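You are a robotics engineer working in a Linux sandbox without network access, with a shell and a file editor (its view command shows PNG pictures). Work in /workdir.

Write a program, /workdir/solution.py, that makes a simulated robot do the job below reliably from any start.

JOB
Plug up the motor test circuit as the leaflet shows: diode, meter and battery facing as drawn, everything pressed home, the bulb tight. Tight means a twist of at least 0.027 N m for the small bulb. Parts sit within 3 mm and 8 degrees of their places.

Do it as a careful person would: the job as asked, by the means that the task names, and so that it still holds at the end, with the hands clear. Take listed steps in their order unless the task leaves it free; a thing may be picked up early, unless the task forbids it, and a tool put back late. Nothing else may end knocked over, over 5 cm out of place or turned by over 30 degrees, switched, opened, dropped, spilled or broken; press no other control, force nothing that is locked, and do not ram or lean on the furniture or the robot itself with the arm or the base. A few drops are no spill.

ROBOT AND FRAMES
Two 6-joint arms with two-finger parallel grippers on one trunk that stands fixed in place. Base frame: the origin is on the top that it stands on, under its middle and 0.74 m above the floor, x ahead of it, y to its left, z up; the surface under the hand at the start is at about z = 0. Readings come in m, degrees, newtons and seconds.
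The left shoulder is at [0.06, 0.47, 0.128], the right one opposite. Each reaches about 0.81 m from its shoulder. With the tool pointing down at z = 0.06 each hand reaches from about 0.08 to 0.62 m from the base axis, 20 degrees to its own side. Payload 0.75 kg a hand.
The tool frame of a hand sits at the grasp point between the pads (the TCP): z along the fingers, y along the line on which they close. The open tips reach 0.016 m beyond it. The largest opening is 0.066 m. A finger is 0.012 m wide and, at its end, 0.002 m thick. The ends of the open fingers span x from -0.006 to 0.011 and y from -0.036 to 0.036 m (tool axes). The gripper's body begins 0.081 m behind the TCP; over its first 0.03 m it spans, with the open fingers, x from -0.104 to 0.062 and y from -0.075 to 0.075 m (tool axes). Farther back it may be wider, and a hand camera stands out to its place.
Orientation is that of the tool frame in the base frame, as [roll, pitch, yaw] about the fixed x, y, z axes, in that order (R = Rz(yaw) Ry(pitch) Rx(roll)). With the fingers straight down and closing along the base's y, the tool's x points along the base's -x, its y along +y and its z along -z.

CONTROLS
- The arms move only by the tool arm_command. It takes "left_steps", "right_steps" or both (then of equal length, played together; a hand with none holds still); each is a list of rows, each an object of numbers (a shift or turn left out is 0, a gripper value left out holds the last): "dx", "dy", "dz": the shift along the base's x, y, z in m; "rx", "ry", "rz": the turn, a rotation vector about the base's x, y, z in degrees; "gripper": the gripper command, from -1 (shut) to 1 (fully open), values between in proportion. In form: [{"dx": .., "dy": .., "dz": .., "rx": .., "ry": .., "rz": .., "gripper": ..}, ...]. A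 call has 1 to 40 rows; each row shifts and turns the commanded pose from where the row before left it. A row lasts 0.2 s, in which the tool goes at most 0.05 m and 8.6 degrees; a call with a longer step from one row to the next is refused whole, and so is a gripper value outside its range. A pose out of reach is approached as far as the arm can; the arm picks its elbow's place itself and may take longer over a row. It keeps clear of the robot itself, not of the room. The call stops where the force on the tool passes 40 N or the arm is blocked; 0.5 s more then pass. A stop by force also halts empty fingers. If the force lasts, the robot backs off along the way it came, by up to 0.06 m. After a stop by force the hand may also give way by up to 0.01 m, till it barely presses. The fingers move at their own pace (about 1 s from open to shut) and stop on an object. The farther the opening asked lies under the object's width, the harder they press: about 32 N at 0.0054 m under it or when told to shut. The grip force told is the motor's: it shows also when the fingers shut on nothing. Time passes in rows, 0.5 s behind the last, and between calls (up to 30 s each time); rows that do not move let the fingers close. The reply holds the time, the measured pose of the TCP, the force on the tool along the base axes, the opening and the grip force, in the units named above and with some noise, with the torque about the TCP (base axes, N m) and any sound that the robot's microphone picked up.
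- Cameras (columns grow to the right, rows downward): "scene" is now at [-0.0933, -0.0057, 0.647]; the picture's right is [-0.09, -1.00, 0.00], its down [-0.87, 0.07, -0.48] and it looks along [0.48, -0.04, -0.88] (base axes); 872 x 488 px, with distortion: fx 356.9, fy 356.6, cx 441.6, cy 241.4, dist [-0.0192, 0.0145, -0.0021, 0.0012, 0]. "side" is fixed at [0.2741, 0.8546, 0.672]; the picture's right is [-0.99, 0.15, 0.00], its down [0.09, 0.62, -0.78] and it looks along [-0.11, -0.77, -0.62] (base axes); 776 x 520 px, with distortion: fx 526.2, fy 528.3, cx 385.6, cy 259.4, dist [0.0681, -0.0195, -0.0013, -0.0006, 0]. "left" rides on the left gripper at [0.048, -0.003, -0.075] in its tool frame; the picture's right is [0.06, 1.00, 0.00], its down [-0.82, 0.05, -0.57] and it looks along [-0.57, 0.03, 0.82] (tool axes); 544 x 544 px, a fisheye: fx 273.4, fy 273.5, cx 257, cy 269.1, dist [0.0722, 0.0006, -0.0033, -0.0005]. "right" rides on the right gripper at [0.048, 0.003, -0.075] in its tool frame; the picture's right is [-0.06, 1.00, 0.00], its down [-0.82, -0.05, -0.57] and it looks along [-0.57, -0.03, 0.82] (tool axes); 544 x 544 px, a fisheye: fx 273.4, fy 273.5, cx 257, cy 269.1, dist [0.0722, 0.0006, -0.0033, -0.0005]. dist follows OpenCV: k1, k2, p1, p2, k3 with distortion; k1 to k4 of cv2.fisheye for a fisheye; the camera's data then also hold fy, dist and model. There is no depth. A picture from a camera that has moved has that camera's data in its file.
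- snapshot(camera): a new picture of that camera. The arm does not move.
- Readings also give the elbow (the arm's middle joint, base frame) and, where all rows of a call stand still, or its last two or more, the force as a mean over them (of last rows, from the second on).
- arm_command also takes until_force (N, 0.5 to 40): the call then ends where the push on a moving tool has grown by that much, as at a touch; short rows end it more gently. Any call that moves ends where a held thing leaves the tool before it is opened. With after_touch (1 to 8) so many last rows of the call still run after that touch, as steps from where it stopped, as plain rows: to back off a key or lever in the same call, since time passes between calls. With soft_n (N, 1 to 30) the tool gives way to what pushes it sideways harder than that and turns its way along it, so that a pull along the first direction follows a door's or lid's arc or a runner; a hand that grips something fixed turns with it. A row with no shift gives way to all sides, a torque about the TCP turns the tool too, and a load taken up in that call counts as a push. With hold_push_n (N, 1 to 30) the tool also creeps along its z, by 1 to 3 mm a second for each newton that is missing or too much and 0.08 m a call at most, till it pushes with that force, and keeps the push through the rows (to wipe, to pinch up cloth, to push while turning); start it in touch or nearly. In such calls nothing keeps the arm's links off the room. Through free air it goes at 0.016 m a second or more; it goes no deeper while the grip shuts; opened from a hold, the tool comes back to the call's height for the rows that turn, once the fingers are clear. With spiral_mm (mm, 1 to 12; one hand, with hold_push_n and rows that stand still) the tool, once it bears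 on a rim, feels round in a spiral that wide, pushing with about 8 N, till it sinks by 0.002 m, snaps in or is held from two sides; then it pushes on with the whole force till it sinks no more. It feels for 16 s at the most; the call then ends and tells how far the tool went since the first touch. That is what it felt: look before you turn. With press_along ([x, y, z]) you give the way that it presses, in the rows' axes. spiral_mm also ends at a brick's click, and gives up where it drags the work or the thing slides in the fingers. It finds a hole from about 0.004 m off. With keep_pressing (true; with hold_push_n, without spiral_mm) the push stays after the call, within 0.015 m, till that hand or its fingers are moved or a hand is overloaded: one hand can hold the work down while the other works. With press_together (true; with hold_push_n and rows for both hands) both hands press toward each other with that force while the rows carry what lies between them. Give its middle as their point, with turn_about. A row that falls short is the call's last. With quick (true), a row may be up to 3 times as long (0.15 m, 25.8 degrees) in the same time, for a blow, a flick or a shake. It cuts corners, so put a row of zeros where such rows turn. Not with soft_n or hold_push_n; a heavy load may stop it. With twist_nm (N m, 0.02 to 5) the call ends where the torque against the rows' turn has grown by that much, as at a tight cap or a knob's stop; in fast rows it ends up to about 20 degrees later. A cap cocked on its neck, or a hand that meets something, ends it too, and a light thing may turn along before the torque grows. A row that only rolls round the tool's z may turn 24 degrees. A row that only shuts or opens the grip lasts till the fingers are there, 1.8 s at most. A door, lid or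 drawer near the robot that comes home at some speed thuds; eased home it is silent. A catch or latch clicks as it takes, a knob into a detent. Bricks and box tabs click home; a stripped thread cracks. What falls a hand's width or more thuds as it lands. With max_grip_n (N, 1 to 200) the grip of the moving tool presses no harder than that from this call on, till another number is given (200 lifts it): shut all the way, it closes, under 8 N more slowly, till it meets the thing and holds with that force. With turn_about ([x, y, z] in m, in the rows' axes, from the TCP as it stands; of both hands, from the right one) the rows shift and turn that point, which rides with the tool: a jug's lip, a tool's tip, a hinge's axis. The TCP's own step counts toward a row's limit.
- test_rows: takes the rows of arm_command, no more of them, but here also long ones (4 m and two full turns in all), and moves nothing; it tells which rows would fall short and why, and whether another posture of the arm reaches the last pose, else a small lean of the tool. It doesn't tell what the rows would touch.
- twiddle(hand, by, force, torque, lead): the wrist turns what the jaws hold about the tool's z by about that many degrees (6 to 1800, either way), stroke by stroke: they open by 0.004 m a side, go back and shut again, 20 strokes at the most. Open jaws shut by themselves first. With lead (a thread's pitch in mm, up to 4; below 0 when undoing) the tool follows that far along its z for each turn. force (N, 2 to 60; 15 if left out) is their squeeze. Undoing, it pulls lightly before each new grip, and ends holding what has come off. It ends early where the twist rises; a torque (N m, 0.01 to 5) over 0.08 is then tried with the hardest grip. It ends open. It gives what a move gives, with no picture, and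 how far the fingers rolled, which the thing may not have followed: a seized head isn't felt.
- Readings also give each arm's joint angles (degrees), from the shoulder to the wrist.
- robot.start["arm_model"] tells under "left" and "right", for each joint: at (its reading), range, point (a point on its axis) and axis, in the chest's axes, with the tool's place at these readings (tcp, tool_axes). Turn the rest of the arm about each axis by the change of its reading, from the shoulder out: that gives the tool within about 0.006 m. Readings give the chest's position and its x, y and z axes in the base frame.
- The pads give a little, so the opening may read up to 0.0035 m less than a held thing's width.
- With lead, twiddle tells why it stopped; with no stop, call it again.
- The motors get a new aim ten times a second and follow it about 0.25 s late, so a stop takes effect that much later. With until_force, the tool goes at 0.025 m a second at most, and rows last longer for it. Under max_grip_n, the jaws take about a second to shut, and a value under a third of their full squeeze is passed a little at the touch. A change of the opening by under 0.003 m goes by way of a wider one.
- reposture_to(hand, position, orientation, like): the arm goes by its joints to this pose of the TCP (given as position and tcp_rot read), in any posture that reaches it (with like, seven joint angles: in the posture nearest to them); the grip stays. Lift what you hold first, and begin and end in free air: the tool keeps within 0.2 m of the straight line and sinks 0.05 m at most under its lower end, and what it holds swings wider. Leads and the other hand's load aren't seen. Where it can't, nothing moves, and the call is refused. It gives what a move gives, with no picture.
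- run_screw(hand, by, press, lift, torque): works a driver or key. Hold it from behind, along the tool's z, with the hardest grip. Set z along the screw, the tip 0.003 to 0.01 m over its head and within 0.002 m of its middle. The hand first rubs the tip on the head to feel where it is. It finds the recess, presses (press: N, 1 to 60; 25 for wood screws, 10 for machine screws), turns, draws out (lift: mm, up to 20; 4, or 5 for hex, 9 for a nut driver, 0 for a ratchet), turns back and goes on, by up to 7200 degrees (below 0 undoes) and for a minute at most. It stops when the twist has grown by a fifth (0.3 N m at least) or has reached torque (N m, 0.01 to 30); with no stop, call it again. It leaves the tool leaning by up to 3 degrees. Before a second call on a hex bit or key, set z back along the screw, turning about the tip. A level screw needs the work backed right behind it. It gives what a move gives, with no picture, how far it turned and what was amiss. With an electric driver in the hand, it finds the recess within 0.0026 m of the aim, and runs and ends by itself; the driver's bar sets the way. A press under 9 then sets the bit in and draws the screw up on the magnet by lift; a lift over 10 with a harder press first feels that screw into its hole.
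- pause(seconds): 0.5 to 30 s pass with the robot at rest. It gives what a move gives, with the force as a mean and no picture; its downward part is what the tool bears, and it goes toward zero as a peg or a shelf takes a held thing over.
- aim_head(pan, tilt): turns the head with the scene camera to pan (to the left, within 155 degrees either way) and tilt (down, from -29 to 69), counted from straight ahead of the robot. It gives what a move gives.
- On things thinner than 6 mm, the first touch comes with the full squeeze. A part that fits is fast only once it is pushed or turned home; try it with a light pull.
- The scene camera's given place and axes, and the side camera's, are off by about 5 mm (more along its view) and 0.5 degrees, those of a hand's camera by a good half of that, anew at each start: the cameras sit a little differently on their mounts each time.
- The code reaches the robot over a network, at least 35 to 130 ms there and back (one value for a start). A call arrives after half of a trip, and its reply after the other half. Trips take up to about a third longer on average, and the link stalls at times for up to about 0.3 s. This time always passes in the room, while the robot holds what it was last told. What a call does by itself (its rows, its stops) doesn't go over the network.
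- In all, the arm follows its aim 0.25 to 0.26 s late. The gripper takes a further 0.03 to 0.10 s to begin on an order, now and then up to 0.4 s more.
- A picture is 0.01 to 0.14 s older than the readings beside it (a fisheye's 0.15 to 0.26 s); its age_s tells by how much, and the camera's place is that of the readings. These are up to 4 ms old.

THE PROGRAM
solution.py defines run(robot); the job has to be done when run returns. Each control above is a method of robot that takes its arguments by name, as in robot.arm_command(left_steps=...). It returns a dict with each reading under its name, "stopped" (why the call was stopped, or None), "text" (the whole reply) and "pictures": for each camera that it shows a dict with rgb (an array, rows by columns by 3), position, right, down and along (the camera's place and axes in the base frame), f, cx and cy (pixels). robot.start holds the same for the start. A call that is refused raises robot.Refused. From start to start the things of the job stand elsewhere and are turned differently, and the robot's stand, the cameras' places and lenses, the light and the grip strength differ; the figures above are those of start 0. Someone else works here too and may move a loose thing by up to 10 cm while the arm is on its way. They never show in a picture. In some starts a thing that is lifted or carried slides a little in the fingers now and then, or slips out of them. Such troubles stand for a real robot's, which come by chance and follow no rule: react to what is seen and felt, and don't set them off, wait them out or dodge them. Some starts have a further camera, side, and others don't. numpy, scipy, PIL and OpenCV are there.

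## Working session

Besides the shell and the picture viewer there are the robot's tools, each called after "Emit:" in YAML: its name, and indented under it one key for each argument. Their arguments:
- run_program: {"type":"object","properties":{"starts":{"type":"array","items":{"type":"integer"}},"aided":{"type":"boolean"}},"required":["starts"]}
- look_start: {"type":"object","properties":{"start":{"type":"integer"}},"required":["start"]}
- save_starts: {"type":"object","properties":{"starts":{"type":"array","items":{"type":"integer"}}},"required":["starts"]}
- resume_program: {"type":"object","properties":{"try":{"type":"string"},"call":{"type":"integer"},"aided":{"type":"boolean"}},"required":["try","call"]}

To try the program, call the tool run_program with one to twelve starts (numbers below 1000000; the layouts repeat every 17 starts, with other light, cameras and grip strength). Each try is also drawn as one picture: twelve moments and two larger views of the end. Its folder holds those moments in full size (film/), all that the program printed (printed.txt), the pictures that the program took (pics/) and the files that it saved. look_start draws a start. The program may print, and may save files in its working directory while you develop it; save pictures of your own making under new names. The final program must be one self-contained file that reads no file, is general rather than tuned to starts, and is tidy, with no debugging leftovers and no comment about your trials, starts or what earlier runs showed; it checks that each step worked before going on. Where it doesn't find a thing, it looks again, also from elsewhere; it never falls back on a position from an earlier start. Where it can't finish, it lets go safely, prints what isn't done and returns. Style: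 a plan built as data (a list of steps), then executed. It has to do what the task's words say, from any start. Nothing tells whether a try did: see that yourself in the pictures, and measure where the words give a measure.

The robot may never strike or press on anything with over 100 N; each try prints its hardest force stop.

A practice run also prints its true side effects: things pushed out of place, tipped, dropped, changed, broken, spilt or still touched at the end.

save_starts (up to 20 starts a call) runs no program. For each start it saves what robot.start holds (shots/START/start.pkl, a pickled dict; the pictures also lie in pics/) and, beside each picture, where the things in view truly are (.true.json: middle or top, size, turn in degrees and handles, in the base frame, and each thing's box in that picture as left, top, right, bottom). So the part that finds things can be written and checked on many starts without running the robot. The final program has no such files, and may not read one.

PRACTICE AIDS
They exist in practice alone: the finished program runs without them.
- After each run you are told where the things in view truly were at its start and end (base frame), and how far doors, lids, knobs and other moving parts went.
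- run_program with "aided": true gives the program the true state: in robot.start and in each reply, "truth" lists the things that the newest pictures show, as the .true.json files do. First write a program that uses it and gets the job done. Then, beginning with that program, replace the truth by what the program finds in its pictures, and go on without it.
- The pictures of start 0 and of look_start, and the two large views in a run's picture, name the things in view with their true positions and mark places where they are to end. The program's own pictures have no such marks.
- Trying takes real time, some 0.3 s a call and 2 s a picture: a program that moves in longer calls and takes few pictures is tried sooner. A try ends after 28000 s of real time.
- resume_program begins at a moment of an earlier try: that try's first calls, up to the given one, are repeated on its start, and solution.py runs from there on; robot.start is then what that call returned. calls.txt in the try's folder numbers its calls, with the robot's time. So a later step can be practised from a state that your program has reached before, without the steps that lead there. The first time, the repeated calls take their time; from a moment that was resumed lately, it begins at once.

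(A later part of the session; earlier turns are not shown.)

```bash
cd /workdir/dev; cat src/40_vision.py
```

```text
# ---------------------------------------------------------------- pictures

# Means of log(red / green), log(blue / green) and log(brightness / the board's), then the
# spreads in saturation, in hue and in brightness.
COLOURS = {
    "black": ((0.015, -0.01, -1.14), (0.08, 0.025, 0.23)),
    "white": ((0.005, -0.01, -0.03), (0.05, 0.02, 0.27)),
    "steel": ((0.005, -0.01, -0.45), (0.1, 0.04, 0.36)),
    "brass": ((0.12, -0.33, -0.52), (0.08, 0.03, 0.36)),
    "cream": ((0.03, -0.12, -0.17), (0.04, 0.018, 0.26)),
    "blue": ((-0.3, 0.36, -0.85), (0.16, 0.04, 0.26)),
    "purple": ((0.21, 0.42, -0.8), (0.13, 0.04, 0.3)),
    "green": ((-0.44, -0.33, -0.75), (0.15, 0.06, 0.24)),
    "lime": ((-0.55, -0.46, -0.58), (0.11, 0.035, 0.22)),
    "teal": ((-0.47, 0.0, -0.65), (0.16, 0.05, 0.24)),
    "yellow": ((0.18, -0.82, -0.58), (0.18, 0.04, 0.25)),
    "red": ((0.68, -0.06, -0.96), (0.18, 0.06, 0.3)),
    "orange": ((0.54, -0.39, -0.6), (0.13, 0.04, 0.24)),
    "label": ((0.49, -0.38, -0.54), (0.28, 0.07, 0.3)),
}


def tones(rgb):
    red, green, blue = np.log(np.moveaxis(rgb, -1, 0) + 0.07)
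    return np.stack([red - green, blue - green, np.log(rgb.mean(-1) + 0.07)], -1)


def density(tone, colour):
    mean, spread = (np.float32(v) for v in COLOURS[colour])
    c, s = unit(mean[:2])
    squares = np.sum(((tone - mean) @ np.float32([[c, -s, 0], [s, c, 0], [0, 0, 1]]) / spread) ** 2, -1)
    return (1 + squares / 8) ** -5.5 / (14 * spread.prod())


def sample(image, places):
    """The image's values at these (column, row) places."""
    rows = np.float32(places).reshape(len(places), -1, 2)
    return cv2.remap(image, rows, None, cv2.INTER_LINEAR).reshape(places.shape[:-1] + image.shape[2:])


class View:
    """A picture, the pose of its camera and the solids that may be in the way of it."""

    def __init__(self, picture, camera, white, blockers=(), slack=0.7 * MM):
        self.rgb, self.camera, self.white = picture["rgb"], camera, np.float32(white)
        self.blockers, self.slack = blockers, slack
        self.focus = np.array([picture["f"], picture.get("fy", picture["f"])])
        self.centre = np.array([picture["cx"], picture["cy"]])
        self.bend = np.r_[picture.get("dist", ()), np.zeros(5)]
        self.fisheye = picture.get("model") == "fisheye"

    @property
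    def eye(self):
        return self.camera[:3, 3]

    def pixels(self, points, camera=None):
        x, y, z = np.moveaxis(apply(inverse(self.camera if camera is None else camera), points), -1, 0)
        k = self.bend
        if self.fisheye:
            radius = np.maximum(np.hypot(x, y), 1e-9)
            off = np.arctan2(radius, z)
            gain = off * np.polyval([k[3], k[2], k[1], k[0], 1], off * off) / radius
            u, v = x * gain, y * gain
        else:
            x, y = x / np.maximum(z, 1e-3), y / np.maximum(z, 1e-3)
            square = x * x + y * y
            gain = np.polyval([k[4], k[1], k[0], 1], square)
            u = x * gain + 2 * k[2] * x * y + k[3] * (square + 2 * x * x)
            v = y * gain + 2 * k[3] * x * y + k[2] * (square + 2 * y * y)
        return np.stack([u, v], -1) * self.focus + self.centre

    def shows(self, points, margin=1.0 * MM):
        """Whether the points lie in the picture with nothing known in front of them."""
        pixels = self.pixels(points)
        free = np.all((pixels > 3) & (pixels < np.array(self.rgb.shape[1::-1]) - 4), -1)
        if self.fisheye:
            free &= np.linalg.norm(pixels - self.centre, axis=-1) < 0.98 * self.focus[0]
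        for solid in self.blockers:
            free &= solid.hits(self.eye, points, margin).min(-1) > 1
        return free

    def colours(self, points):
        """The colours seen at a grid of points, the board's white being 1."""
        return cv2.remap(self.rgb, self.pixels(points).astype(np.float32), None, cv2.INTER_CUBIC) / self.white

    def grid_shows(self, points, stride, margin=2 * MM):
        free = self.shows(points[stride // 2::stride, stride // 2::stride], margin).astype(np.uint8)
        return cv2.resize(free, points.shape[1::-1], interpolation=cv2.INTER_NEAREST) > 0


class Patch:
    """The part of a view round a point, as a plain camera aimed at that point would show it."""
    PITCH = 0.33 * MM

    def __init__(self, view, point, radius):
        self.view = view
        self.frame = pose(axes_from(point - view.eye, view.camera[:3, 1]), view.eye)
        depth = np.linalg.norm(point - view.eye)
        self.focus = depth / self.PITCH
        self.half = int((radius + 22 * MM) / self.PITCH)
        steps = np.arange(-self.half, self.half + 1) * self.PITCH
        across, down = np.meshgrid(steps, steps)
        points = apply(self.frame, np.stack([across, down, np.full_like(down, depth)], -1))
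        rgb = view.colours(points)
        self.light = cv2.GaussianBlur(rgb ** 2.2, (0, 0), 0.7)
        self.free = view.grid_shows(points, 5)
        self.tone = tones(cv2.GaussianBlur(rgb, (0, 0), 1.0))
        self.usual = self.background(self.free & (np.hypot(across, down) > radius + 3 * MM))
        self.known = {}

    def background(self, around):
        """How common each pixel's colour is in the surroundings."""
        low, step, count = np.array([-1.1, -1.3, -2.2]), np.array([0.04, 0.04, 0.06]), 56
        cells = np.clip((self.tone - low) / step, 0, count - 1).astype(int) @ [count * count, count, 1]
        tally = np.bincount(cells[around], minlength=count ** 3).reshape((count,) * 3).astype(np.float32)
        tally = gaussian_filter(tally, 0.7) / max(around.sum(), 1) / step.prod()
        return tally.ravel()[cells].astype(np.float32) + 0.3

    def odds(self, colour):
        """For each pixel, the log odds that it shows this colour and not the surroundings."""
        if colour not in self.known:
            odds = np.log(density(self.tone, colour) / self.usual + 0.05)
            self.known[colour] = (np.minimum(odds, 3) * self.free).astype(np.float32)
        return self.known[colour]

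    @cached_property
    def edge_odds(self):
        """For eight directions, one image under the other: the log odds of an edge near each pixel."""
        light = cv2.GaussianBlur(self.light, (0, 0), 0.8)
        gx, gy = (cv2.Sobel(light, cv2.CV_32F, *order, scale=0.25) for order in ((1, 0), (0, 1)))
        slope = np.sqrt(np.sum(gx * gx + gy * gy, -1))
        way = 0.5 * np.arctan2(2 * np.sum(gx * gy, -1), np.sum(gx * gx - gy * gy, -1))
        here = np.indices(slope.shape)[::-1].transpose(1, 2, 0)
        step = np.stack([np.cos(way), np.sin(way)], -1)
        peak = (slope >= sample(slope, here + step)) & (slope > sample(slope, here - step))
        contrast = slope / (2.6 * light.mean(-1) + 0.05)
        strength = peak * contrast ** 2 / (contrast ** 2 + 0.1 ** 2)
        near = [cv2.GaussianBlur(np.float32(strength * np.cos(way - k * np.pi / 8) ** 12), (0, 0), 2.6) for k in range(8)]
        return np.vstack([np.log(0.3 + 5 * np.minimum(6.5 * n, 1)) * self.free for n in near])

    def blobs(self, kind):
        """For each pixel, how much of the part's chief colours lies round it."""
        odds = np.maximum.reduce([self.odds(colour) for colour in kind.chief_colours])
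        return cv2.GaussianBlur(np.clip(odds, -1, 2), (0, 0), kind.girth / 3 / self.PITCH)

    def pixels(self, local):
        return local[..., :2] * (float(self.focus) / local[..., 2:]) + self.half


# ---------------------------------------------------------------- measuring a part

def quick_scores(body, patches, rotations, places, moves=np.zeros((1, 3)), edges=True, stride=1):
    """How well the body agrees with the pictures, for many poses and many shifts of each."""
    points, _, piece, _ = (a[::stride] for a in body.skin)
    colours = body.colours[piece]
    scores = np.zeros((len(rotations), len(moves)), np.float32)
    for patch in patches:
        toward = np.einsum("nji,nj->ni", rotations, patch.view.eye - places) - body.middle
        sight = np.argmax(toward @ SIGHTS.T, 1)
        local = inverse(patch.frame)
        turned, origins = np.float32(local[:3, :3] @ rotations).transpose(0, 2, 1), np.float32(apply(local, places))
        slides = np.float32(patch.pixels(origins.mean(0) + moves @ local[:3, :3].T) - patch.pixels(origins.mean(0)))
        pixels = patch.pixels(np.float32(points) @ turned + origins[:, None])
        areas = 0.06 * stride * body.exposure[sight, ::stride]
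        layers = [(patch.odds(c), pixels[:, colours == c], areas[:, colours == c]) for c in set(colours)]
        if edges:
            sketch = body.sketches[sight]
            pixels = patch.pixels(sketch[..., :3] @ turned + origins[:, None])
            out = sketch[..., 3:6] @ turned
            pixels[..., 1] += np.round(np.arctan2(out[..., 1], out[..., 0]) * 8 / np.pi) % 8 * len(patch.free)
            layers.append((patch.edge_odds, pixels, sketch[..., 6]))
        for image, pixels, weights in layers:
            for i, slide in enumerate(slides):
                scores[:, i] += np.einsum("ij,ij->i", sample(image, pixels + slide), weights)
    return scores / len(patches)


class Outline:
    """The edges that a body in a given pose shows in a patch, and the edges found near them."""

    def __init__(self, body, place, patch, offset, reach):
        self.patch = patch
        outline = body.outline(apply(inverse(place), patch.view.eye))
        shown = patch.view.shows(apply(place, outline[0]))
        self.points, out, self.rim, self.length, self.colour = (a[shown] for a in outline)
        if shown.any():
            self.search(place, out, offset, reach)

    def search(self, place, out, offset, reach):
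        patch = self.patch
        local = inverse(patch.frame) @ place
        self.start = patch.pixels(apply(local, self.points)) + offset
        along = patch.pixels(apply(local, self.points + 0.3 * MM * out)) + offset - self.start
        self.normal = unit(along)
        steps = np.arange(-reach - 2, reach + 3)
        lines = self.start[:, None] + steps[:, None] * self.normal[:, None]
        side = self.normal[:, None, ::-1] * [1, -1]
        light = sum(sample(patch.light, lines + k * side) for k in (-1.5, 0, 1.5)) / 3
        slope = np.linalg.norm(light[:, 2:] - light[:, :-2], axis=-1)
        before, here, after = slope[:, :-2], slope[:, 1:-1], slope[:, 2:]
        peak = (here >= before) & (here > after)
        self.places = steps[2:-2] + peak * (before - after) / np.minimum(2 * (before - 2 * here + after), -1e-9)
        contrast = here / (2.6 * light[:, 2:-2].mean(-1) + 0.05)
        self.strength = peak * contrast ** 2 / (contrast ** 2 + np.where(self.rim, 0.12, 0.08)[:, None] ** 2)
        for colour in set(self.colour):
            these = self.colour == colour
            chance = 1 / (1 + np.exp(-sample(patch.odds(colour), lines[these])))
            inside, outside = chance[:, :-4], chance[:, 4:]
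            fitting = np.where(self.rim[these, None], (0.15 + inside) * (1.3 - outside), inside * outside)
            self.strength[these] *= np.minimum(fitting, 1) if colour not in ("steel", "label") else 0.3 + 0.5 * fitting

    def misses(self, place, offset):
        """How far each edge found lies from the body's edge, in pixels, and the body's points."""
        seen = apply(inverse(self.patch.frame) @ place, self.points)
        now = np.sum((self.patch.pixels(seen) + offset - self.start) * self.normal, 1)
        return self.places - now[:, None], seen

    def pull(self, place, offset, blur, pivot):
        """Rows of the least squares problem in a shift and a turn about the pivot."""
        misses, seen = self.misses(place, offset)
        weights = self.strength * np.exp(-0.5 * (misses / blur) ** 2)
        total = weights.sum(1)
        target = (weights * misses).sum(1) / (total + 1e-9)
        gradient = np.c_[self.normal, -np.sum(self.normal * seen[:, :2], 1) / seen[:, 2]]
        gradient = (gradient * self.patch.focus / seen[:, 2:]) @ self.patch.frame[:3, :3].T
        rows = np.c_[gradient, np.cross(apply(place, self.points) - pivot, gradient), self.normal]
        return rows, target, total / (total + 0.15) * self.length * np.where(self.rim, 1, 0.5) / (blur ** 2 * 2)

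    def support(self, place, offset):
        """The log odds that these edges are there, and the share of the outline that was found."""
        misses, _ = self.misses(place, offset)
        found = np.max(self.strength * np.exp(-0.5 * (misses / 1.3) ** 2), 1)
        floor = np.where(self.rim & ~np.isin(self.colour, ("steel", "label")), 0.25, 0.6)
        rim = self.length * self.rim
        return self.length @ np.log(floor + 5 * found), rim @ np.minimum(found / 0.3, 1), rim.sum()


@dataclass
class Fit:
    place: np.ndarray
    score: float = -np.inf
    share: float = 0.0
    length: float = 0.0


LOOSE = np.diag(np.r_[[1 / (8 * MM)] * 3, [1 / (25 * DEG)] * 3] ** 2)
COARSE = ((14, (6, 5, 4)), (9, (3.5, 3, 2.2)))
FINE = ((6, (2.2, 1.8, 1.4)), (4, (1.2, 1.0, 1.0)))


def fit_edges(kind, patches, place, stages=COARSE + FINE, belief=None):
    """Draws a pose onto the edges in the pictures.  A belief is a pose and its firmness."""
    body = kind.body
    expected, firmness = belief or (place, LOOSE)
    offsets = np.zeros((len(patches), 2))
    size = 6 + offsets.size
    outlines = []
    for reach, blurs in stages:
        outlines = [(i, Outline(body, place, patch, offsets[i], reach)) for i, patch in enumerate(patches)]
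        outlines = [(i, outline) for i, outline in outlines if len(outline.points)]
        for blur in blurs:
            pivot = apply(place, kind.core)
            error = np.r_[apply(expected, kind.core) - pivot, turn_vector(expected @ inverse(place))]
            normal, right = np.zeros((size, size)), np.zeros(size)
            normal[:6, :6], right[:6] = firmness, firmness @ error
            for i, patch in enumerate(patches):
                own = [6 + 2 * i, 7 + 2 * i]
                normal[own, own] = (Patch.PITCH / patch.view.slack) ** 2
                right[own] = -normal[own, own] * offsets[i]
            for i, outline in outlines:
                rows, target, weight = outline.pull(place, offsets[i], blur, pivot)
                own = np.r_[:6, 6 + 2 * i, 7 + 2 * i]
                normal[np.ix_(own, own)] += rows.T * weight @ rows
                right[own] += rows.T * weight @ target
            step = np.linalg.solve(normal, right)
            place = shift(pivot) @ nudge(step[:6]) @ shift(-pivot) @ place
            offsets += step[6:].reshape(-1, 2)
    if not outlines:
        return Fit(place)
    odds, found, length = np.sum([outline.support(place, offsets[i]) for i, outline in outlines], 0)
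    strain = sum(np.sum((o * Patch.PITCH / p.view.slack) ** 2) for o, p in zip(offsets, patches))
    colours = quick_scores(body, patches, place[None, :3, :3], place[None, :3, 3], edges=False)[0, 0]
    return Fit(place, (odds - 2 * strain) / len(patches) + colours, found / max(length, 1), length / len(patches))


def alike(kind, a, b, limit):
    """Whether two rotations differ by less than the limit, but for the part's symmetry."""
    if not kind.symmetry:
        return a[:3, 2] @ b[:3, 2] > np.cos(limit)
    return any(angle(a, b[:3, :3] @ turn(2 * np.pi * i / kind.symmetry * Z)) < limit for i in range(kind.symmetry))


def floor_cost(kind, place):
    """A penalty for a pose in which the part would sink into the bench or float above it."""
    gap = FIXTURE.gaps(apply(place, kind.body.corners)).min()
    return min(1.2 * max(abs(gap) / MM - 2, 0) ** 2, 60)


def floors_near(point):
    """The heights of the surfaces that a part near this point may lie on."""
    spots = point * [1, 1, 0] + lattice([-0.015, 0, 0.015], [-0.015, 0, 0.015], [0])
    return {round(1 - FIXTURE.hits(spot + Z, spot[None]).min(), 4) for spot in spots}


def best_shifts(kind, patches, rotations, places, moves):
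    scores = quick_scores(kind.body, patches, rotations, places, moves, stride=3)
    return rotations, places + moves[scores.argmax(1)], scores.max(1)


def distinct(kind, rotations, places, scores, count):
    starts = []
    for i in np.argsort(-scores):
        if not any(alike(kind, rotations[i], start, 24 * DEG) for start in starts):
            starts.append(pose(rotations[i], places[i]))
        if len(starts) == count:
            break
    return starts


def settled(kind, patches, fit):
    """The fit with the part flat on the bench, if the pictures allow that."""
    ups = kind.resting[:, 2]
    up = unit(fit.place[2, :3] * [1, 1, 0]) if not kind.symmetry and abs(fit.place[2, 2]) < 0.3 else \
        ups[np.argmax(ups @ fit.place[2, :3])]
    core = apply(fit.place, kind.core)
    flat = shift(core) @ pose(turn(np.cross(fit.place[:3, :3] @ up, Z))) @ shift(-core) @ fit.place
    gap = min((apply(flat, kind.body.corners)[:, 2].min() - floor for floor in floors_near(core)), key=abs)
    if up @ fit.place[2, :3] < np.cos(14 * DEG) or abs(gap) > 7 * MM:
        return fit
    flat = shift(-gap * Z) @ flat
    firmness = np.diag(1 / np.array([8 * MM, 8 * MM, 0.25 * MM, 0.3 * DEG, 0.3 * DEG, 25 * DEG]) ** 2)
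    level = fit_edges(kind, patches, flat, COARSE[1:] + FINE, (flat, firmness))
    level.score += 20
    return max(fit, level, key=lambda f: f.score)


def search_pose(kind, views, point, spread=12 * MM):
    """The fits, best first, of a part that lies somewhere near this point in any attitude."""
    body, core = kind.body, kind.core
    patches = [Patch(view, point, kind.reach) for view in views]
    steps = np.arange(-spread, spread + MM, 2 * MM)
    lowest = np.min(body.corners @ kind.resting[:, 2].T, 0)
    level = []
    for floor in floors_near(point):
        places = np.c_[point[:2] - (kind.resting @ core)[:, :2], floor - lowest]
        level.append(best_shifts(kind, patches, kind.resting, places, lattice(steps, steps, [0])))
    starts = distinct(kind, *map(np.concatenate, zip(*level)), 6)
    points = point + lattice(steps, steps, steps)
    points = points[FIXTURE.gaps(points) > 3 * MM]
    blob = points[np.argmax(sum(sample(p.blobs(kind), p.pixels(apply(inverse(p.frame), points))) for p in patches))]
    rotations, places = kind.attitudes, blob - kind.attitudes @ core
    for keep, step in ((500, 3.5 * MM), (150, 2.5 * MM), (None, 1.2 * MM)):
        moves = step * (lattice(*[[-1, 0, 1]] * 3) if len(rotations) < 600 else np.r_[np.eye(3), -np.eye(3), [0 * Z]])
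        rotations, places, scores = best_shifts(kind, patches, rotations, places, moves)
        best = np.argsort(-scores)[:keep]
        rotations, places, scores = rotations[best], places[best], scores[best]
    starts += distinct(kind, rotations, places, scores, 6)
    fits = [fit_edges(kind, patches, start, COARSE[1:] + FINE) for start in starts]
    best = max(fits, key=lambda fit: fit.score - floor_cost(kind, fit.place))
    quarters = [turn(k * 90 * DEG * axis) for axis in np.eye(3) for k in (1, 2, 3)]
    fits += [fit_edges(kind, patches, best.place @ shift(core) @ pose(q) @ shift(-core)) for q in quarters
             if not alike(kind, np.eye(3), q, DEG)]
    fits = sorted(fits, key=lambda fit: floor_cost(kind, fit.place) - fit.score)[:6]
    fits = [settled(kind, patches, fit) for fit in fits]
    for fit in fits:
        fit.score -= floor_cost(kind, fit.place)
    return sorted(fits, key=lambda fit: -fit.score)
```

```bash
cd /workdir/dev; cat src/50_arm.py
```

```text
# ---------------------------------------------------------------- the arms

UPPER_ARM, FOREARM, WRIST, BEND = 0.30585, 0.3, 0.1999, 11.227 * DEG
LOWEST = np.array([-170, -95, 28, -168, 15, -168]) * DEG
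HIGHEST = np.array([170, 67, 160, 168, 120, 168]) * DEG
# How far the command must lead each joint before it overcomes its friction, at the least.
PLAY = np.array([0.1, 1.0, 0.22, 0.18, 0.22, 0.22]) * DEG
STIFFNESS = np.array([65, 70, 300, 20, 80, 6])


def given_camera(picture):
    return pose(axes_from(picture["along"], np.array(picture["down"])), picture["position"])


class Arm:
    """The geometry of an arm with its calibration, and its state as last read."""

    def __init__(self, hand, start):
        self.hand, self.side = hand, 1 if hand == "right" else -1
        self.shoulder = np.array([0.06, -0.47 * self.side, 0.128])
        self.base, self.offsets = np.eye(4), np.zeros(6)
        self.mount = inverse(self.given_tool(start)) @ given_camera(start["pictures"][hand])
        self.eye, self.white = self.mount, np.full(3, 200.0)
        self.q = self.aim = self.solve(self.given_tool(start))
        self.load, self.grasp, self.pressing = None, None, False
        self.read(start)

    def given_tool(self, reply):
        rotation = Rotation.from_euler("xyz", reply[self.hand + "_tcp_rot"], degrees=True)
        return pose(rotation.as_matrix(), reply[self.hand + "_position"])

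    def read(self, reply):
        self.note(self.given_tool(reply))
        self.opening, self.squeeze = reply[self.hand + "_opening"], reply[self.hand + "_grasp_force"]
        self.force = self.base[:3, :3] @ reply[self.hand + "_force"]

    def note(self, given_tool):
        self.q = self.solve(given_tool)
        if not self.pressing:
            self.aim = self.q + np.clip(self.aim - self.q, -PLAY, PLAY)

    def links(self, q):
        """The poses of upper arm, forearm and tool in the robot's base frame."""
        q = np.moveaxis(q, -1, 0)
        upper = shift(self.shoulder) @ about(Z, self.side * q[0]) @ about(Y, q[1] + BEND)
        fore = upper @ shift(UPPER_ARM * Z) @ about(Y, q[2] - BEND)
        wrist = fore @ shift(FOREARM * Z) @ about(Z, self.side * q[3]) @ about(Y, q[4]) @ about(Z, self.side * q[5])
        return upper, fore, wrist @ shift(WRIST * Z)

    def solve(self, tools):
        """The joint angles for these tool poses in the robot's base frame."""
        x, y, z = np.moveaxis(tools[..., :3, 3] - WRIST * tools[..., :3, 2] - self.shoulder, -1, 0)
        heading = np.arctan2(y, x)
        bend = np.arccos(np.clip((x * x + y * y + z * z - UPPER_ARM ** 2 - FOREARM ** 2) / (2 * UPPER_ARM * FOREARM), -1, 1))
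        lean = np.arctan2(np.hypot(x, y), z) - np.arctan2(FOREARM * np.sin(bend), UPPER_ARM + FOREARM * np.cos(bend))
        w = about(Y, -lean - bend) @ about(Z, -heading) @ tools
        return np.stack([self.side * heading, lean - BEND, bend + BEND, self.side * np.arctan2(w[..., 1, 2], w[..., 0, 2]),
                         np.arccos(np.clip(w[..., 2, 2], -1, 1)), self.side * np.arctan2(w[..., 2, 1], -w[..., 2, 0])], -1)

    def tool_at(self, q):
        return self.base @ self.links(q + self.offsets)[2]

    def joints_for(self, tools):
        return self.solve(inverse(self.base) @ tools) - self.offsets

    @property
    def tool(self):
        return self.tool_at(self.q)

    def strain(self, tools):
        """A cost that grows as these poses come near the limits of the joints; infinite beyond them."""
        q = self.joints_for(tools)
        room = np.minimum(q - LOWEST, HIGHEST - q) / (np.array([20, 10, 20, 20, 15, 15]) * DEG)
        return np.where(room.min(-1) > 0, np.sum(np.maximum(1 - room, 0) ** 2, -1), np.inf)

    def cloud(self, q):
        """Points on the forearm, the hand and its load at each of these joint angles."""
        _, fore, tool = (self.base @ link for link in self.links(q + self.offsets))
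        points = [hand_cloud(self.opening)[::4]] + ([apply(self.load.place, self.load.kind.body.corners[::3])] if self.load else [])
        return np.concatenate([apply(fore, LIMB.cloud[::2]), apply(tool, np.vstack(points))], -2)

    def solid(self, q, loaded=True):
        upper, fore, tool = (self.base @ link for link in self.links(q + self.offsets))
        load = [self.load.kind.body.at(tool @ self.load.place)] if self.load and loaded else []
        return joined([LIMB.at(upper), LIMB.at(fore), hand_solid(self.opening).at(tool), *load])

    def give(self, force):
        """How far the command must lead the soft joints for the tool to exert this force."""
        return (self.tool_at(self.q + 1e-5 * np.eye(6)) - self.tool)[:, :3, 3] / 1e-5 @ force / STIFFNESS

    def rows_to(self, aim):
        a, b = self.links(self.aim)[2], self.links(aim)[2]
        count = int(max(distance(a, b) / 0.049, angle(a, b) / (8.5 * DEG))) + 1
        step = np.r_[b[:3, 3] - a[:3, 3], turn_vector(b @ inverse(a)) / DEG] / count
        self.aim = aim
        return [dict(zip(("dx", "dy", "dz", "rx", "ry", "rz"), step.tolist())) for _ in range(count)]

    def rows_along(self, path):
        """Rows that take the joints along a path; each joint is led by its play."""
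        rows = []
        for last, q in zip([self.q, *path], path):
            rows += self.rows_to(q + np.where(np.abs(q - last) > 0.02 * DEG, np.sign(q - last) * PLAY, self.aim - last))
        return rows


def eased(count):
    """Shares of a way for so many rows, with a gentle start and end."""
    steps = np.r_[0.5, np.ones(count), 0.5, 0.2]
    return np.cumsum(steps) / steps.sum()


class Rig:
    """The robot's controls, in terms of the bench frame."""

    def __init__(self, robot):
        self.robot = robot
        self.arms = [Arm(hand, robot.start) for hand in HANDS]

    def other(self, arm):
        return self.arms[arm is self.arms[0]]

    def call(self, control, **arguments):
        try:
            reply = getattr(self.robot, control)(**arguments)
        except self.robot.Refused as refusal:
            raise Setback(f"{control} was refused: {refusal}") from refusal
        for arm in self.arms:
            arm.read(reply)
        return reply

    def play(self, arm, rows, **options):
        for first in range(0, len(rows), 40):
            reply = self.call("arm_command", **{arm.hand + "_steps": rows[first:first + 40]}, **options)
            if reply["stopped"] or "out of reach" in reply["text"]:
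                arm.aim, arm.pressing = arm.q, False
                raise Setback(f"the {arm.hand} arm was stopped: {reply['stopped'] or 'out of reach'}")
        return reply

    def run_along(self, arm, path):
        rows = arm.rows_along(path)
        lead = arm.aim - path[-1]
        self.play(arm, rows)
        arm.aim = arm.q + lead

    def follow(self, arm, corners):
        """Moves the joints in straight lines through these joint angles, slowing down at each."""
        shares = np.linspace(0, 1, 9)[1:]
        fine = np.vstack([arm.q] + [a + shares[:, None] * (b - a) for a, b in zip([arm.q, *corners], corners)])
        tools = arm.tool_at(fine)
        rows = np.array([max(distance(a, b) / 0.045, angle(a, b) / (8 * DEG)) for a, b in zip(tools, tools[1:])])
        rows = np.r_[0, np.cumsum(rows + 0.3 * np.isin(np.arange(len(rows)) % 8, (0, 7)))]
        self.run_along(arm, np.array([np.interp(eased(int(rows[-1])) * rows[-1], rows, joint) for joint in fine.T]).T)

    def glide(self, arm, goal, pace=15 * MM):
        """Moves the tool in a straight line, by about the pace in each row."""
        start = arm.tool
        rows = max(distance(start, goal) / pace, angle(start, goal) / (6 * DEG))
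        tools = np.array([between(start, goal, share) for share in (eased(int(rows)) if rows > 0.7 else [1])])
        path = arm.joints_for(tools)
        if np.abs(np.diff([arm.q, *path], axis=0)).max() > 40 * DEG or path[:, 2].min() < BEND + DEG:
            raise Setback(f"the {arm.hand} arm cannot go there in a straight line")
        self.run_along(arm, path)

    def approach(self, arm, goal, way, distances=(12 * MM, 4 * MM, 0)):
        """Comes up to a pose along a direction, in stages of which each mends the error of the last."""
        for short in distances:
            self.glide(arm, shift(-short * way) @ goal, 10 * MM)

    def press(self, arm, goal, force):
        """Aims at a pose that the tool is near, and pushes with a force on top of that."""
        arm.pressing = True
        q = arm.joints_for(goal)
        start, aim = arm.aim, q + arm.give(force) + PLAY * np.clip((q - arm.q) / (0.1 * DEG), -1, 1)
        count = int(distance(arm.links(start)[2], arm.links(aim)[2]) / (12 * MM)) + 1
        return self.play(arm, [row for share in np.arange(1, count + 1) / count for row in arm.rows_to(start + share * (aim - start))])

    def relax(self, arm):
        if arm.pressing:
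            self.press(arm, arm.tool, 0 * Z)
            arm.pressing = False

    def grip(self, arm, opening, force=200):
        self.play(arm, [{"gripper": float(np.clip(2 * opening / WIDEST - 1, -1, 1))}], max_grip_n=force)

    def look(self, arm):
        """A view from the camera of this hand."""
        picture = self.robot.snapshot(camera=arm.hand)["pictures"][arm.hand]
        arm.note(given_camera(picture) @ inverse(arm.mount))
        other = self.other(arm)
        blockers = [finger_solid(arm.opening).at(arm.tool), other.solid(other.q, loaded=False)]
        return View(picture, arm.tool @ arm.eye, arm.white, blockers)
```

```bash
cd /workdir/dev; cat src/55_calib.py src/60_space.py
```

```text
# ---------------------------------------------------------------- calibration

RINGS = (SOCKETS.reshape(-1, 1, 3) + [9.5 * MM * Y, -9.5 * MM * Y]).reshape(-1, 3)
LANDMARKS = np.vstack([RINGS, (BLOCKS[:, None] + [9.5 * MM * Y, -9.5 * MM * Y]).reshape(-1, 3)])
# How far a camera may truly be from where the calibrated arm puts it.
WOBBLE = np.r_[[0.5 * MM] * 3, [0.12 * DEG] * 3]


def level_grid(centre, half_length, half_width, pitch):
    """Points on a level rectangle: x along the rows and y along the columns."""
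    xs, ys = (np.arange(-round(half / pitch), round(half / pitch) + 1) * pitch for half in (half_length, half_width))
    return lattice(xs, ys, [0]).reshape(len(xs), len(ys), 3) + centre


def drawing(points):
    """The print of the board and the holes of the blocks at these points, black being 1."""
    x, y = np.abs(points[..., 0]) / MM, np.abs(points[..., 1]) / MM
    row, socket = np.minimum(x, np.abs(x - 56)), np.abs(np.abs(y - 72) - 36)
    gaps = [np.hypot(row, socket - 9.5) - 4.1, np.maximum.reduce([row - 0.7, 9.5 - socket, y - 142]),
            np.maximum(np.abs(y - 142) - 0.7, x - 56),
            np.hypot(np.abs(np.abs(points[..., 0] / MM - 20) - 35) - 35, np.abs(np.abs(y - 275) - 45) - 9.5) - 2.2]
    return np.float32(np.clip(0.5 - np.min(gaps, 0), 0, 1))


def ink(view, points):
    """How much darker than its surroundings the picture is at each point of a level grid."""
    grey = np.float32(view.colours(points)[..., :2].mean(-1))
    size = 2 * round(6 * MM / np.linalg.norm(points[1, 0] - points[0, 0])) + 1
    paper = cv2.morphologyEx(cv2.GaussianBlur(grey, (0, 0), 1), cv2.MORPH_CLOSE,
                             cv2.getStructuringElement(cv2.MORPH_ELLIPSE, (size, size)))
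    return np.float32(np.clip((1 - grey / np.maximum(paper, 0.01)) / 0.3, 0, 1) * (paper > 0.45 * np.percentile(paper, 90)))


def best_match(image, pattern, method):
    """The shift of the pattern from the image's middle in rows and columns, and how well it matches there."""
    scores = cv2.matchTemplate(image, pattern, method)
    i, j = np.unravel_index(scores.argmax(), scores.shape)
    if not (0 < i < scores.shape[0] - 1 and 0 < j < scores.shape[1] - 1):
        return np.zeros(2), 0.0
    fine = [(a - c) / min(2 * (a - 2 * b + c), -1e-9) for a, b, c in (scores[i - 1:i + 2, j], scores[i, j - 1:j + 2])]
    return np.add([i, j], fine) - np.array(scores.shape) // 2, scores[i, j]


def find_board(view):
    """The bench frame, from a view with its camera in the robot's frame: a white oblong on a dark mat."""
    inside = np.abs(level_grid(0 * Z, 0.106, 0.166, 2 * MM)[..., :2]) < [0.09, 0.15]
    found = []
    for yaw in np.arange(-24, 25, 2) * DEG:
        frame = shift([0.33, 0, 0]) @ about(Z, yaw)
        points = apply(frame, level_grid(BOARD_TOP * Z, 0.34, 0.46, 2 * MM).reshape(-1, 3)).reshape(341, -1, 3)
        move, score = best_match(np.float32(view.colours(points).min(-1)), np.float32(inside.all(-1)), cv2.TM_CCOEFF_NORMED)
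        found.append((score, frame @ shift([*move * 2 * MM, 0])))
    score, frame = max(found, key=lambda item: item[0])
    return frame if score > 0.55 else None


def board_white(view):
    points = level_grid(BOARD_TOP * Z, 0.08, 0.14, 0.01).reshape(-1, 3)
    return sample(view.rgb, view.pixels(points[view.shows(points)]))


def spot_landmarks(view, reach):
    """The landmarks that the view shows within the reach of where they should be, and their pixels."""
    pitch, found = 0.5 * MM, []
    for point in LANDMARKS[np.linalg.norm(LANDMARKS - view.eye, axis=1) < 0.3]:
        half = 7 * MM if point[2] == RINGS[0, 2] else 5 * MM
        if view.shows(level_grid(point, half, half, half).reshape(-1, 3)).all():
            move, score = best_match(ink(view, level_grid(point, half + reach, half + reach, pitch)),
                                     drawing(level_grid(point, half, half, pitch)), cv2.TM_CCOEFF_NORMED)
            if score > 0.8:
                found.append(np.r_[point, view.pixels(point + [*move * pitch, 0])])
    found = np.reshape(found, (-1, 5))
    return found[:, :3], found[:, 3:]


def placed(view, camera):
    other = copy.copy(view)
    other.camera = camera
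    other.blockers = [solid.at(camera @ inverse(view.camera)) for solid in view.blockers]
    return other


def registered(view, reaches, doubt):
    """The view with its camera put where the landmarks show it to be, and those landmarks."""
    better = view
    for reach in reaches:
        points, pixels = spot_landmarks(better, reach)

        def misses(vector):
            return np.r_[(view.pixels(points, view.camera @ nudge(vector)) - pixels).ravel() / 0.3, vector / doubt]
        better = placed(view, view.camera @ nudge(least_squares(misses, np.zeros(6), loss="soft_l1", x_scale=doubt).x))
    good = np.linalg.norm(better.pixels(points) - pixels, axis=1) < 1.0
    return better, points[good], pixels[good]


def roughly_registered(view):
    """The view with its camera shifted so that the print of the whole board falls into place."""
    seen, meant = ink(view, level_grid(BOARD_TOP * Z, 0.14, 0.2, MM)), drawing(level_grid(BOARD_TOP * Z, 0.09, 0.15, MM))
    move, _ = best_match(cv2.GaussianBlur(seen, (0, 0), 2.5), cv2.GaussianBlur(meant, (0, 0), 2.5), cv2.TM_CCORR)
    return placed(view, shift([*-move * MM, 0]) @ view.camera)


def spot_fingertips(arm, views):
    """The outer corners of the open fingertips in the tool's frame, and their pixels."""
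    view = placed(views[0], arm.eye)
    view.rgb = np.max([v.rgb for v in views], 0)
    points, pixels = [], []
    for side in (-1, 1):
        corner = TIP + TIP_WIDTH / 2 * X + side * arm.opening / 2 * Y
        grid = level_grid(corner, 9 * MM, 9 * MM, 0.2 * MM)[:, ::side]
        light = view.colours(grid).mean(-1) ** 2.2
        i, j = np.indices((41, 41)) - 20
        wedge = np.float32(np.clip(np.maximum(-j, i + 0.2 * j) / 2 + 0.5, 0, 1))
        move, score = best_match(np.float32(np.minimum(light, 0.5)), wedge, cv2.TM_CCOEFF_NORMED)
        if score > 0.8:
            points.append(corner)
            pixels.append(view.pixels(corner + 0.2 * MM * np.array([move[0], side * move[1], 0])))
    return np.reshape(points, (-1, 3)), np.reshape(pixels, (-1, 2))


class Calibration:
    """Fits an arm's stand, the offsets of its joints and the mount of its camera to what that sees."""
    DOUBT = np.r_[0.012, 0.012, 0.0015, [0.005] * 3, 0.04, 0.015, 0.015, [0.04] * 3, [3 * MM] * 3, [0.005] * 3]

    def __init__(self, arm, stand):
        self.arm, self.stand = arm, stand
        self.values, self.sightings = np.zeros(len(self.DOUBT)), []
        self.adopt(self.values)

    def adopt(self, values):
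        arm = self.arm
        arm.base = self.stand @ shift(arm.shoulder) @ nudge(values[:6]) @ shift(-arm.shoulder)
        arm.offsets, arm.eye = values[6:12], arm.mount @ nudge(values[12:])

    def add(self, q, view, points, pixels):
        """Takes in landmarks seen at these joint angles, or, with none, points of the hand itself."""
        if len(points):
            slopes = np.array([(view.pixels(points, view.camera @ nudge(step)) - view.pixels(points)).ravel()
                               for step in np.diag(WOBBLE * (q is not None))])
            weights = inverse(np.linalg.cholesky(slopes.T @ slopes + 0.4 ** 2 * np.eye(pixels.size)))
            self.sightings.append((q, view, points, pixels, weights))
            self.values = least_squares(self.misses, self.values, x_scale=self.DOUBT, method="lm", ftol=1e-3).x
            self.adopt(self.values)

    def misses(self, values):
        self.adopt(values)
        misses = [values / self.DOUBT]
        for q, view, points, pixels, weights in self.sightings:
            camera = self.arm.eye if q is None else self.arm.tool_at(q) @ self.arm.eye
            misses.append(weights @ (view.pixels(points, camera) - pixels).ravel())
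        return np.concatenate(misses)


# ---------------------------------------------------------------- getting about

# No loose part reaches above this level; the hands travel over it.
CLUTTER = Body(box(3000, 3000, -100, 66))
DOWN = about(Y, np.pi)


@dataclass(eq=False)
class Part:
    """A part and its pose: on the bench or, while it is held, in the tool's frame."""
    kind: Kind
    place: np.ndarray

    @property
    def core(self):
        return apply(self.place, self.kind.core)

    @property
    def solid(self):
        return self.kind.body.at(self.place)


def parking(arm):
    return arm.base @ shift([0.27, -0.5 * arm.side, 0.28]) @ DOWN


class Space:
    """What stands on the bench, and ways for the arms that keep clear of it."""

    def __init__(self, rig, stand):
        self.rig = rig
        self.furniture = joined([BACKDROP, STANDS.at(stand)])
        self.loose, self.seated = [], []

    def obstacles(self, without=()):
        return joined([FIXTURE, self.furniture, *[p.solid for p in self.loose + self.seated if p not in without]])

    def skyline(self):
        return joined([CLUTTER, self.furniture, *[part.solid for part in self.seated]])

    def raised(self, arm, q):
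        """These joint angles, or those that lift the hand straight up out of the clutter."""
        lift = CLUTTER.corners[:, 2].max() + 22 * MM - arm.cloud(q)[:, 2].min()
        return arm.joints_for(shift(lift * Z) @ arm.tool_at(q)) if lift > 5 * MM else q

    def way(self, arm, goal):
        """Joint angles through which the arm gets to the goal, or None."""
        other = self.rig.other(arm)
        obstacles = joined([self.skyline(), other.solid(other.q)])
        last = arm.joints_for(goal)
        start, end = self.raised(arm, arm.q), self.raised(arm, last)

        def clear(a, b, shares=np.linspace(0, 1, 16)):
            cloud = arm.cloud(a + shares[:, None] * (b - a))
            gaps = obstacles.near(cloud.mean((0, 1)), np.ptp(cloud, axis=(0, 1)).max()).gaps(cloud).min(1)
            ends = np.minimum(gaps[0] + 30 * MM * shares, gaps[-1] + 30 * MM * (1 - shares))
            return np.all(gaps > np.minimum(15 * MM, 0.8 * ends - MM)) and gaps[1:-1].min() > 0

        detours = np.random.default_rng(0).normal(size=(80, 6)) * np.linspace(0.05, 0.6, 80)[:, None] * [1, 0.6, 0.6, 1, 0.6, 1]
        middles = np.clip((start + end) / 2 + detours, LOWEST, HIGHEST)
        ways = [[]] + [[arm.joints_for(shift(lift * Z) @ arm.tool_at(q)) for q in (start, end)] for lift in (0.04, 0.09)]
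        for middle in ways + [[q] for q in middles]:
            corners = [start, *middle, end]
            if all(np.all((q >= LOWEST) & (q <= HIGHEST)) for q in middle) and all(map(clear, corners, corners[1:])):
                corners = [arm.q, *corners, last]
                return [b for a, b in zip(corners, corners[1:]) if b is not a]
        return None

    def travel(self, arm, goal):
        corners = self.way(arm, goal)
        if corners is None:
            self.park(self.rig.other(arm))
            corners = self.way(arm, goal)
        if corners is None:
            raise Setback(f"no free way for the {arm.hand} arm")
        self.rig.follow(arm, corners)

    def park(self, arm):
        corners = self.way(arm, parking(arm)) if distance(arm.tool, parking(arm)) > 0.05 else None
        if corners:
            self.rig.follow(arm, corners)

    def viewpoints(self, arm, point):
        """Two tool poses, soon reached, from which the hand's camera sees the point from different sides."""
        leans = [np.eye(4), *about(X, [-0.3, 0.3]), *about(Y, [-0.5, -0.3, 0.25, 0.45])]
        tools = shift(point) @ products(about(Z, np.arange(12) * 30 * DEG), DOWN, leans, shift([-0.005, 0, -0.075]))
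        lowest = apply(tools, finger_cloud(WIDEST)[::8])[..., 2].min(1)
        tools = shift(np.maximum(0.086 - lowest, 0)[:, None] * Z) @ tools
        obstacles = joined([self.furniture, *[part.solid for part in self.seated]])
        q = arm.joints_for(tools)
        eyes = (tools @ arm.eye)[:, :3, 3]
        hidden = [joined([FIXTURE, obstacles]).hits(eye, point[None], 4 * MM).min() < 0.85 for eye in eyes]
        costs = arm.strain(tools) + 2.0 * np.array(hidden) + 1.5 * (1 - unit(eyes - point)[:, 2])
        costs[obstacles.gaps(apply(tools, hand_cloud(WIDEST)[::4])).min(1) < 18 * MM] = np.inf
        apart = np.arccos(np.clip(unit(eyes - point) @ unit(eyes - point).T, -1, 1))
        total = (costs + 0.15 * np.abs(q - arm.q).max(1))[:, None] + costs + 0.3 * np.abs(q[:, None] - q).max(2) \
            + 6 * np.maximum(36 * DEG - apart, 0)
        i, j = np.unravel_index(total.argmin(), total.shape)
        return total[i, j], [tools[i], tools[j]]

    def watchpoint(self, arm, point, busy):
        """A tool pose from which the camera sees a point from the side, past the solid of the busy arm."""
        tools = shift(point) @ products(about(Z, np.arange(24) * 15 * DEG), about(Y, np.array([105, 118, 131, 144]) * DEG),
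                                        about(Z, np.arange(4) * np.pi / 2), shift([[-0.02, 0, -0.07], [-0.04, 0, -0.09]]))
        eyes = (tools @ arm.eye)[:, :3, 3]
        costs = arm.strain(tools) + 0.15 * np.abs(arm.joints_for(tools) - arm.q).max(1) \
            + 3 * np.abs(unit(eyes - point)[:, 2] - 0.4) + 10 * np.linalg.norm(eyes - point, axis=1)
        obstacles = joined([self.obstacles(), busy])
        targets = point + lattice([0], [-0.01, 0.01], [0, 0.02])
        best = (np.inf, None)
        for i in np.argsort(costs):
            if costs[i] > best[0] or not np.isfinite(costs[i]):
                break
            hidden = np.mean(joined([busy, *[part.solid for part in self.seated]]).hits(eyes[i], targets, MM).min(1) < 1)
            if costs[i] + 3 * hidden < best[0] and obstacles.gaps(arm.cloud(arm.joints_for(tools[i]))).min() > 14 * MM:
                best = (costs[i] + 3 * hidden, tools[i])
        return best[1]
```

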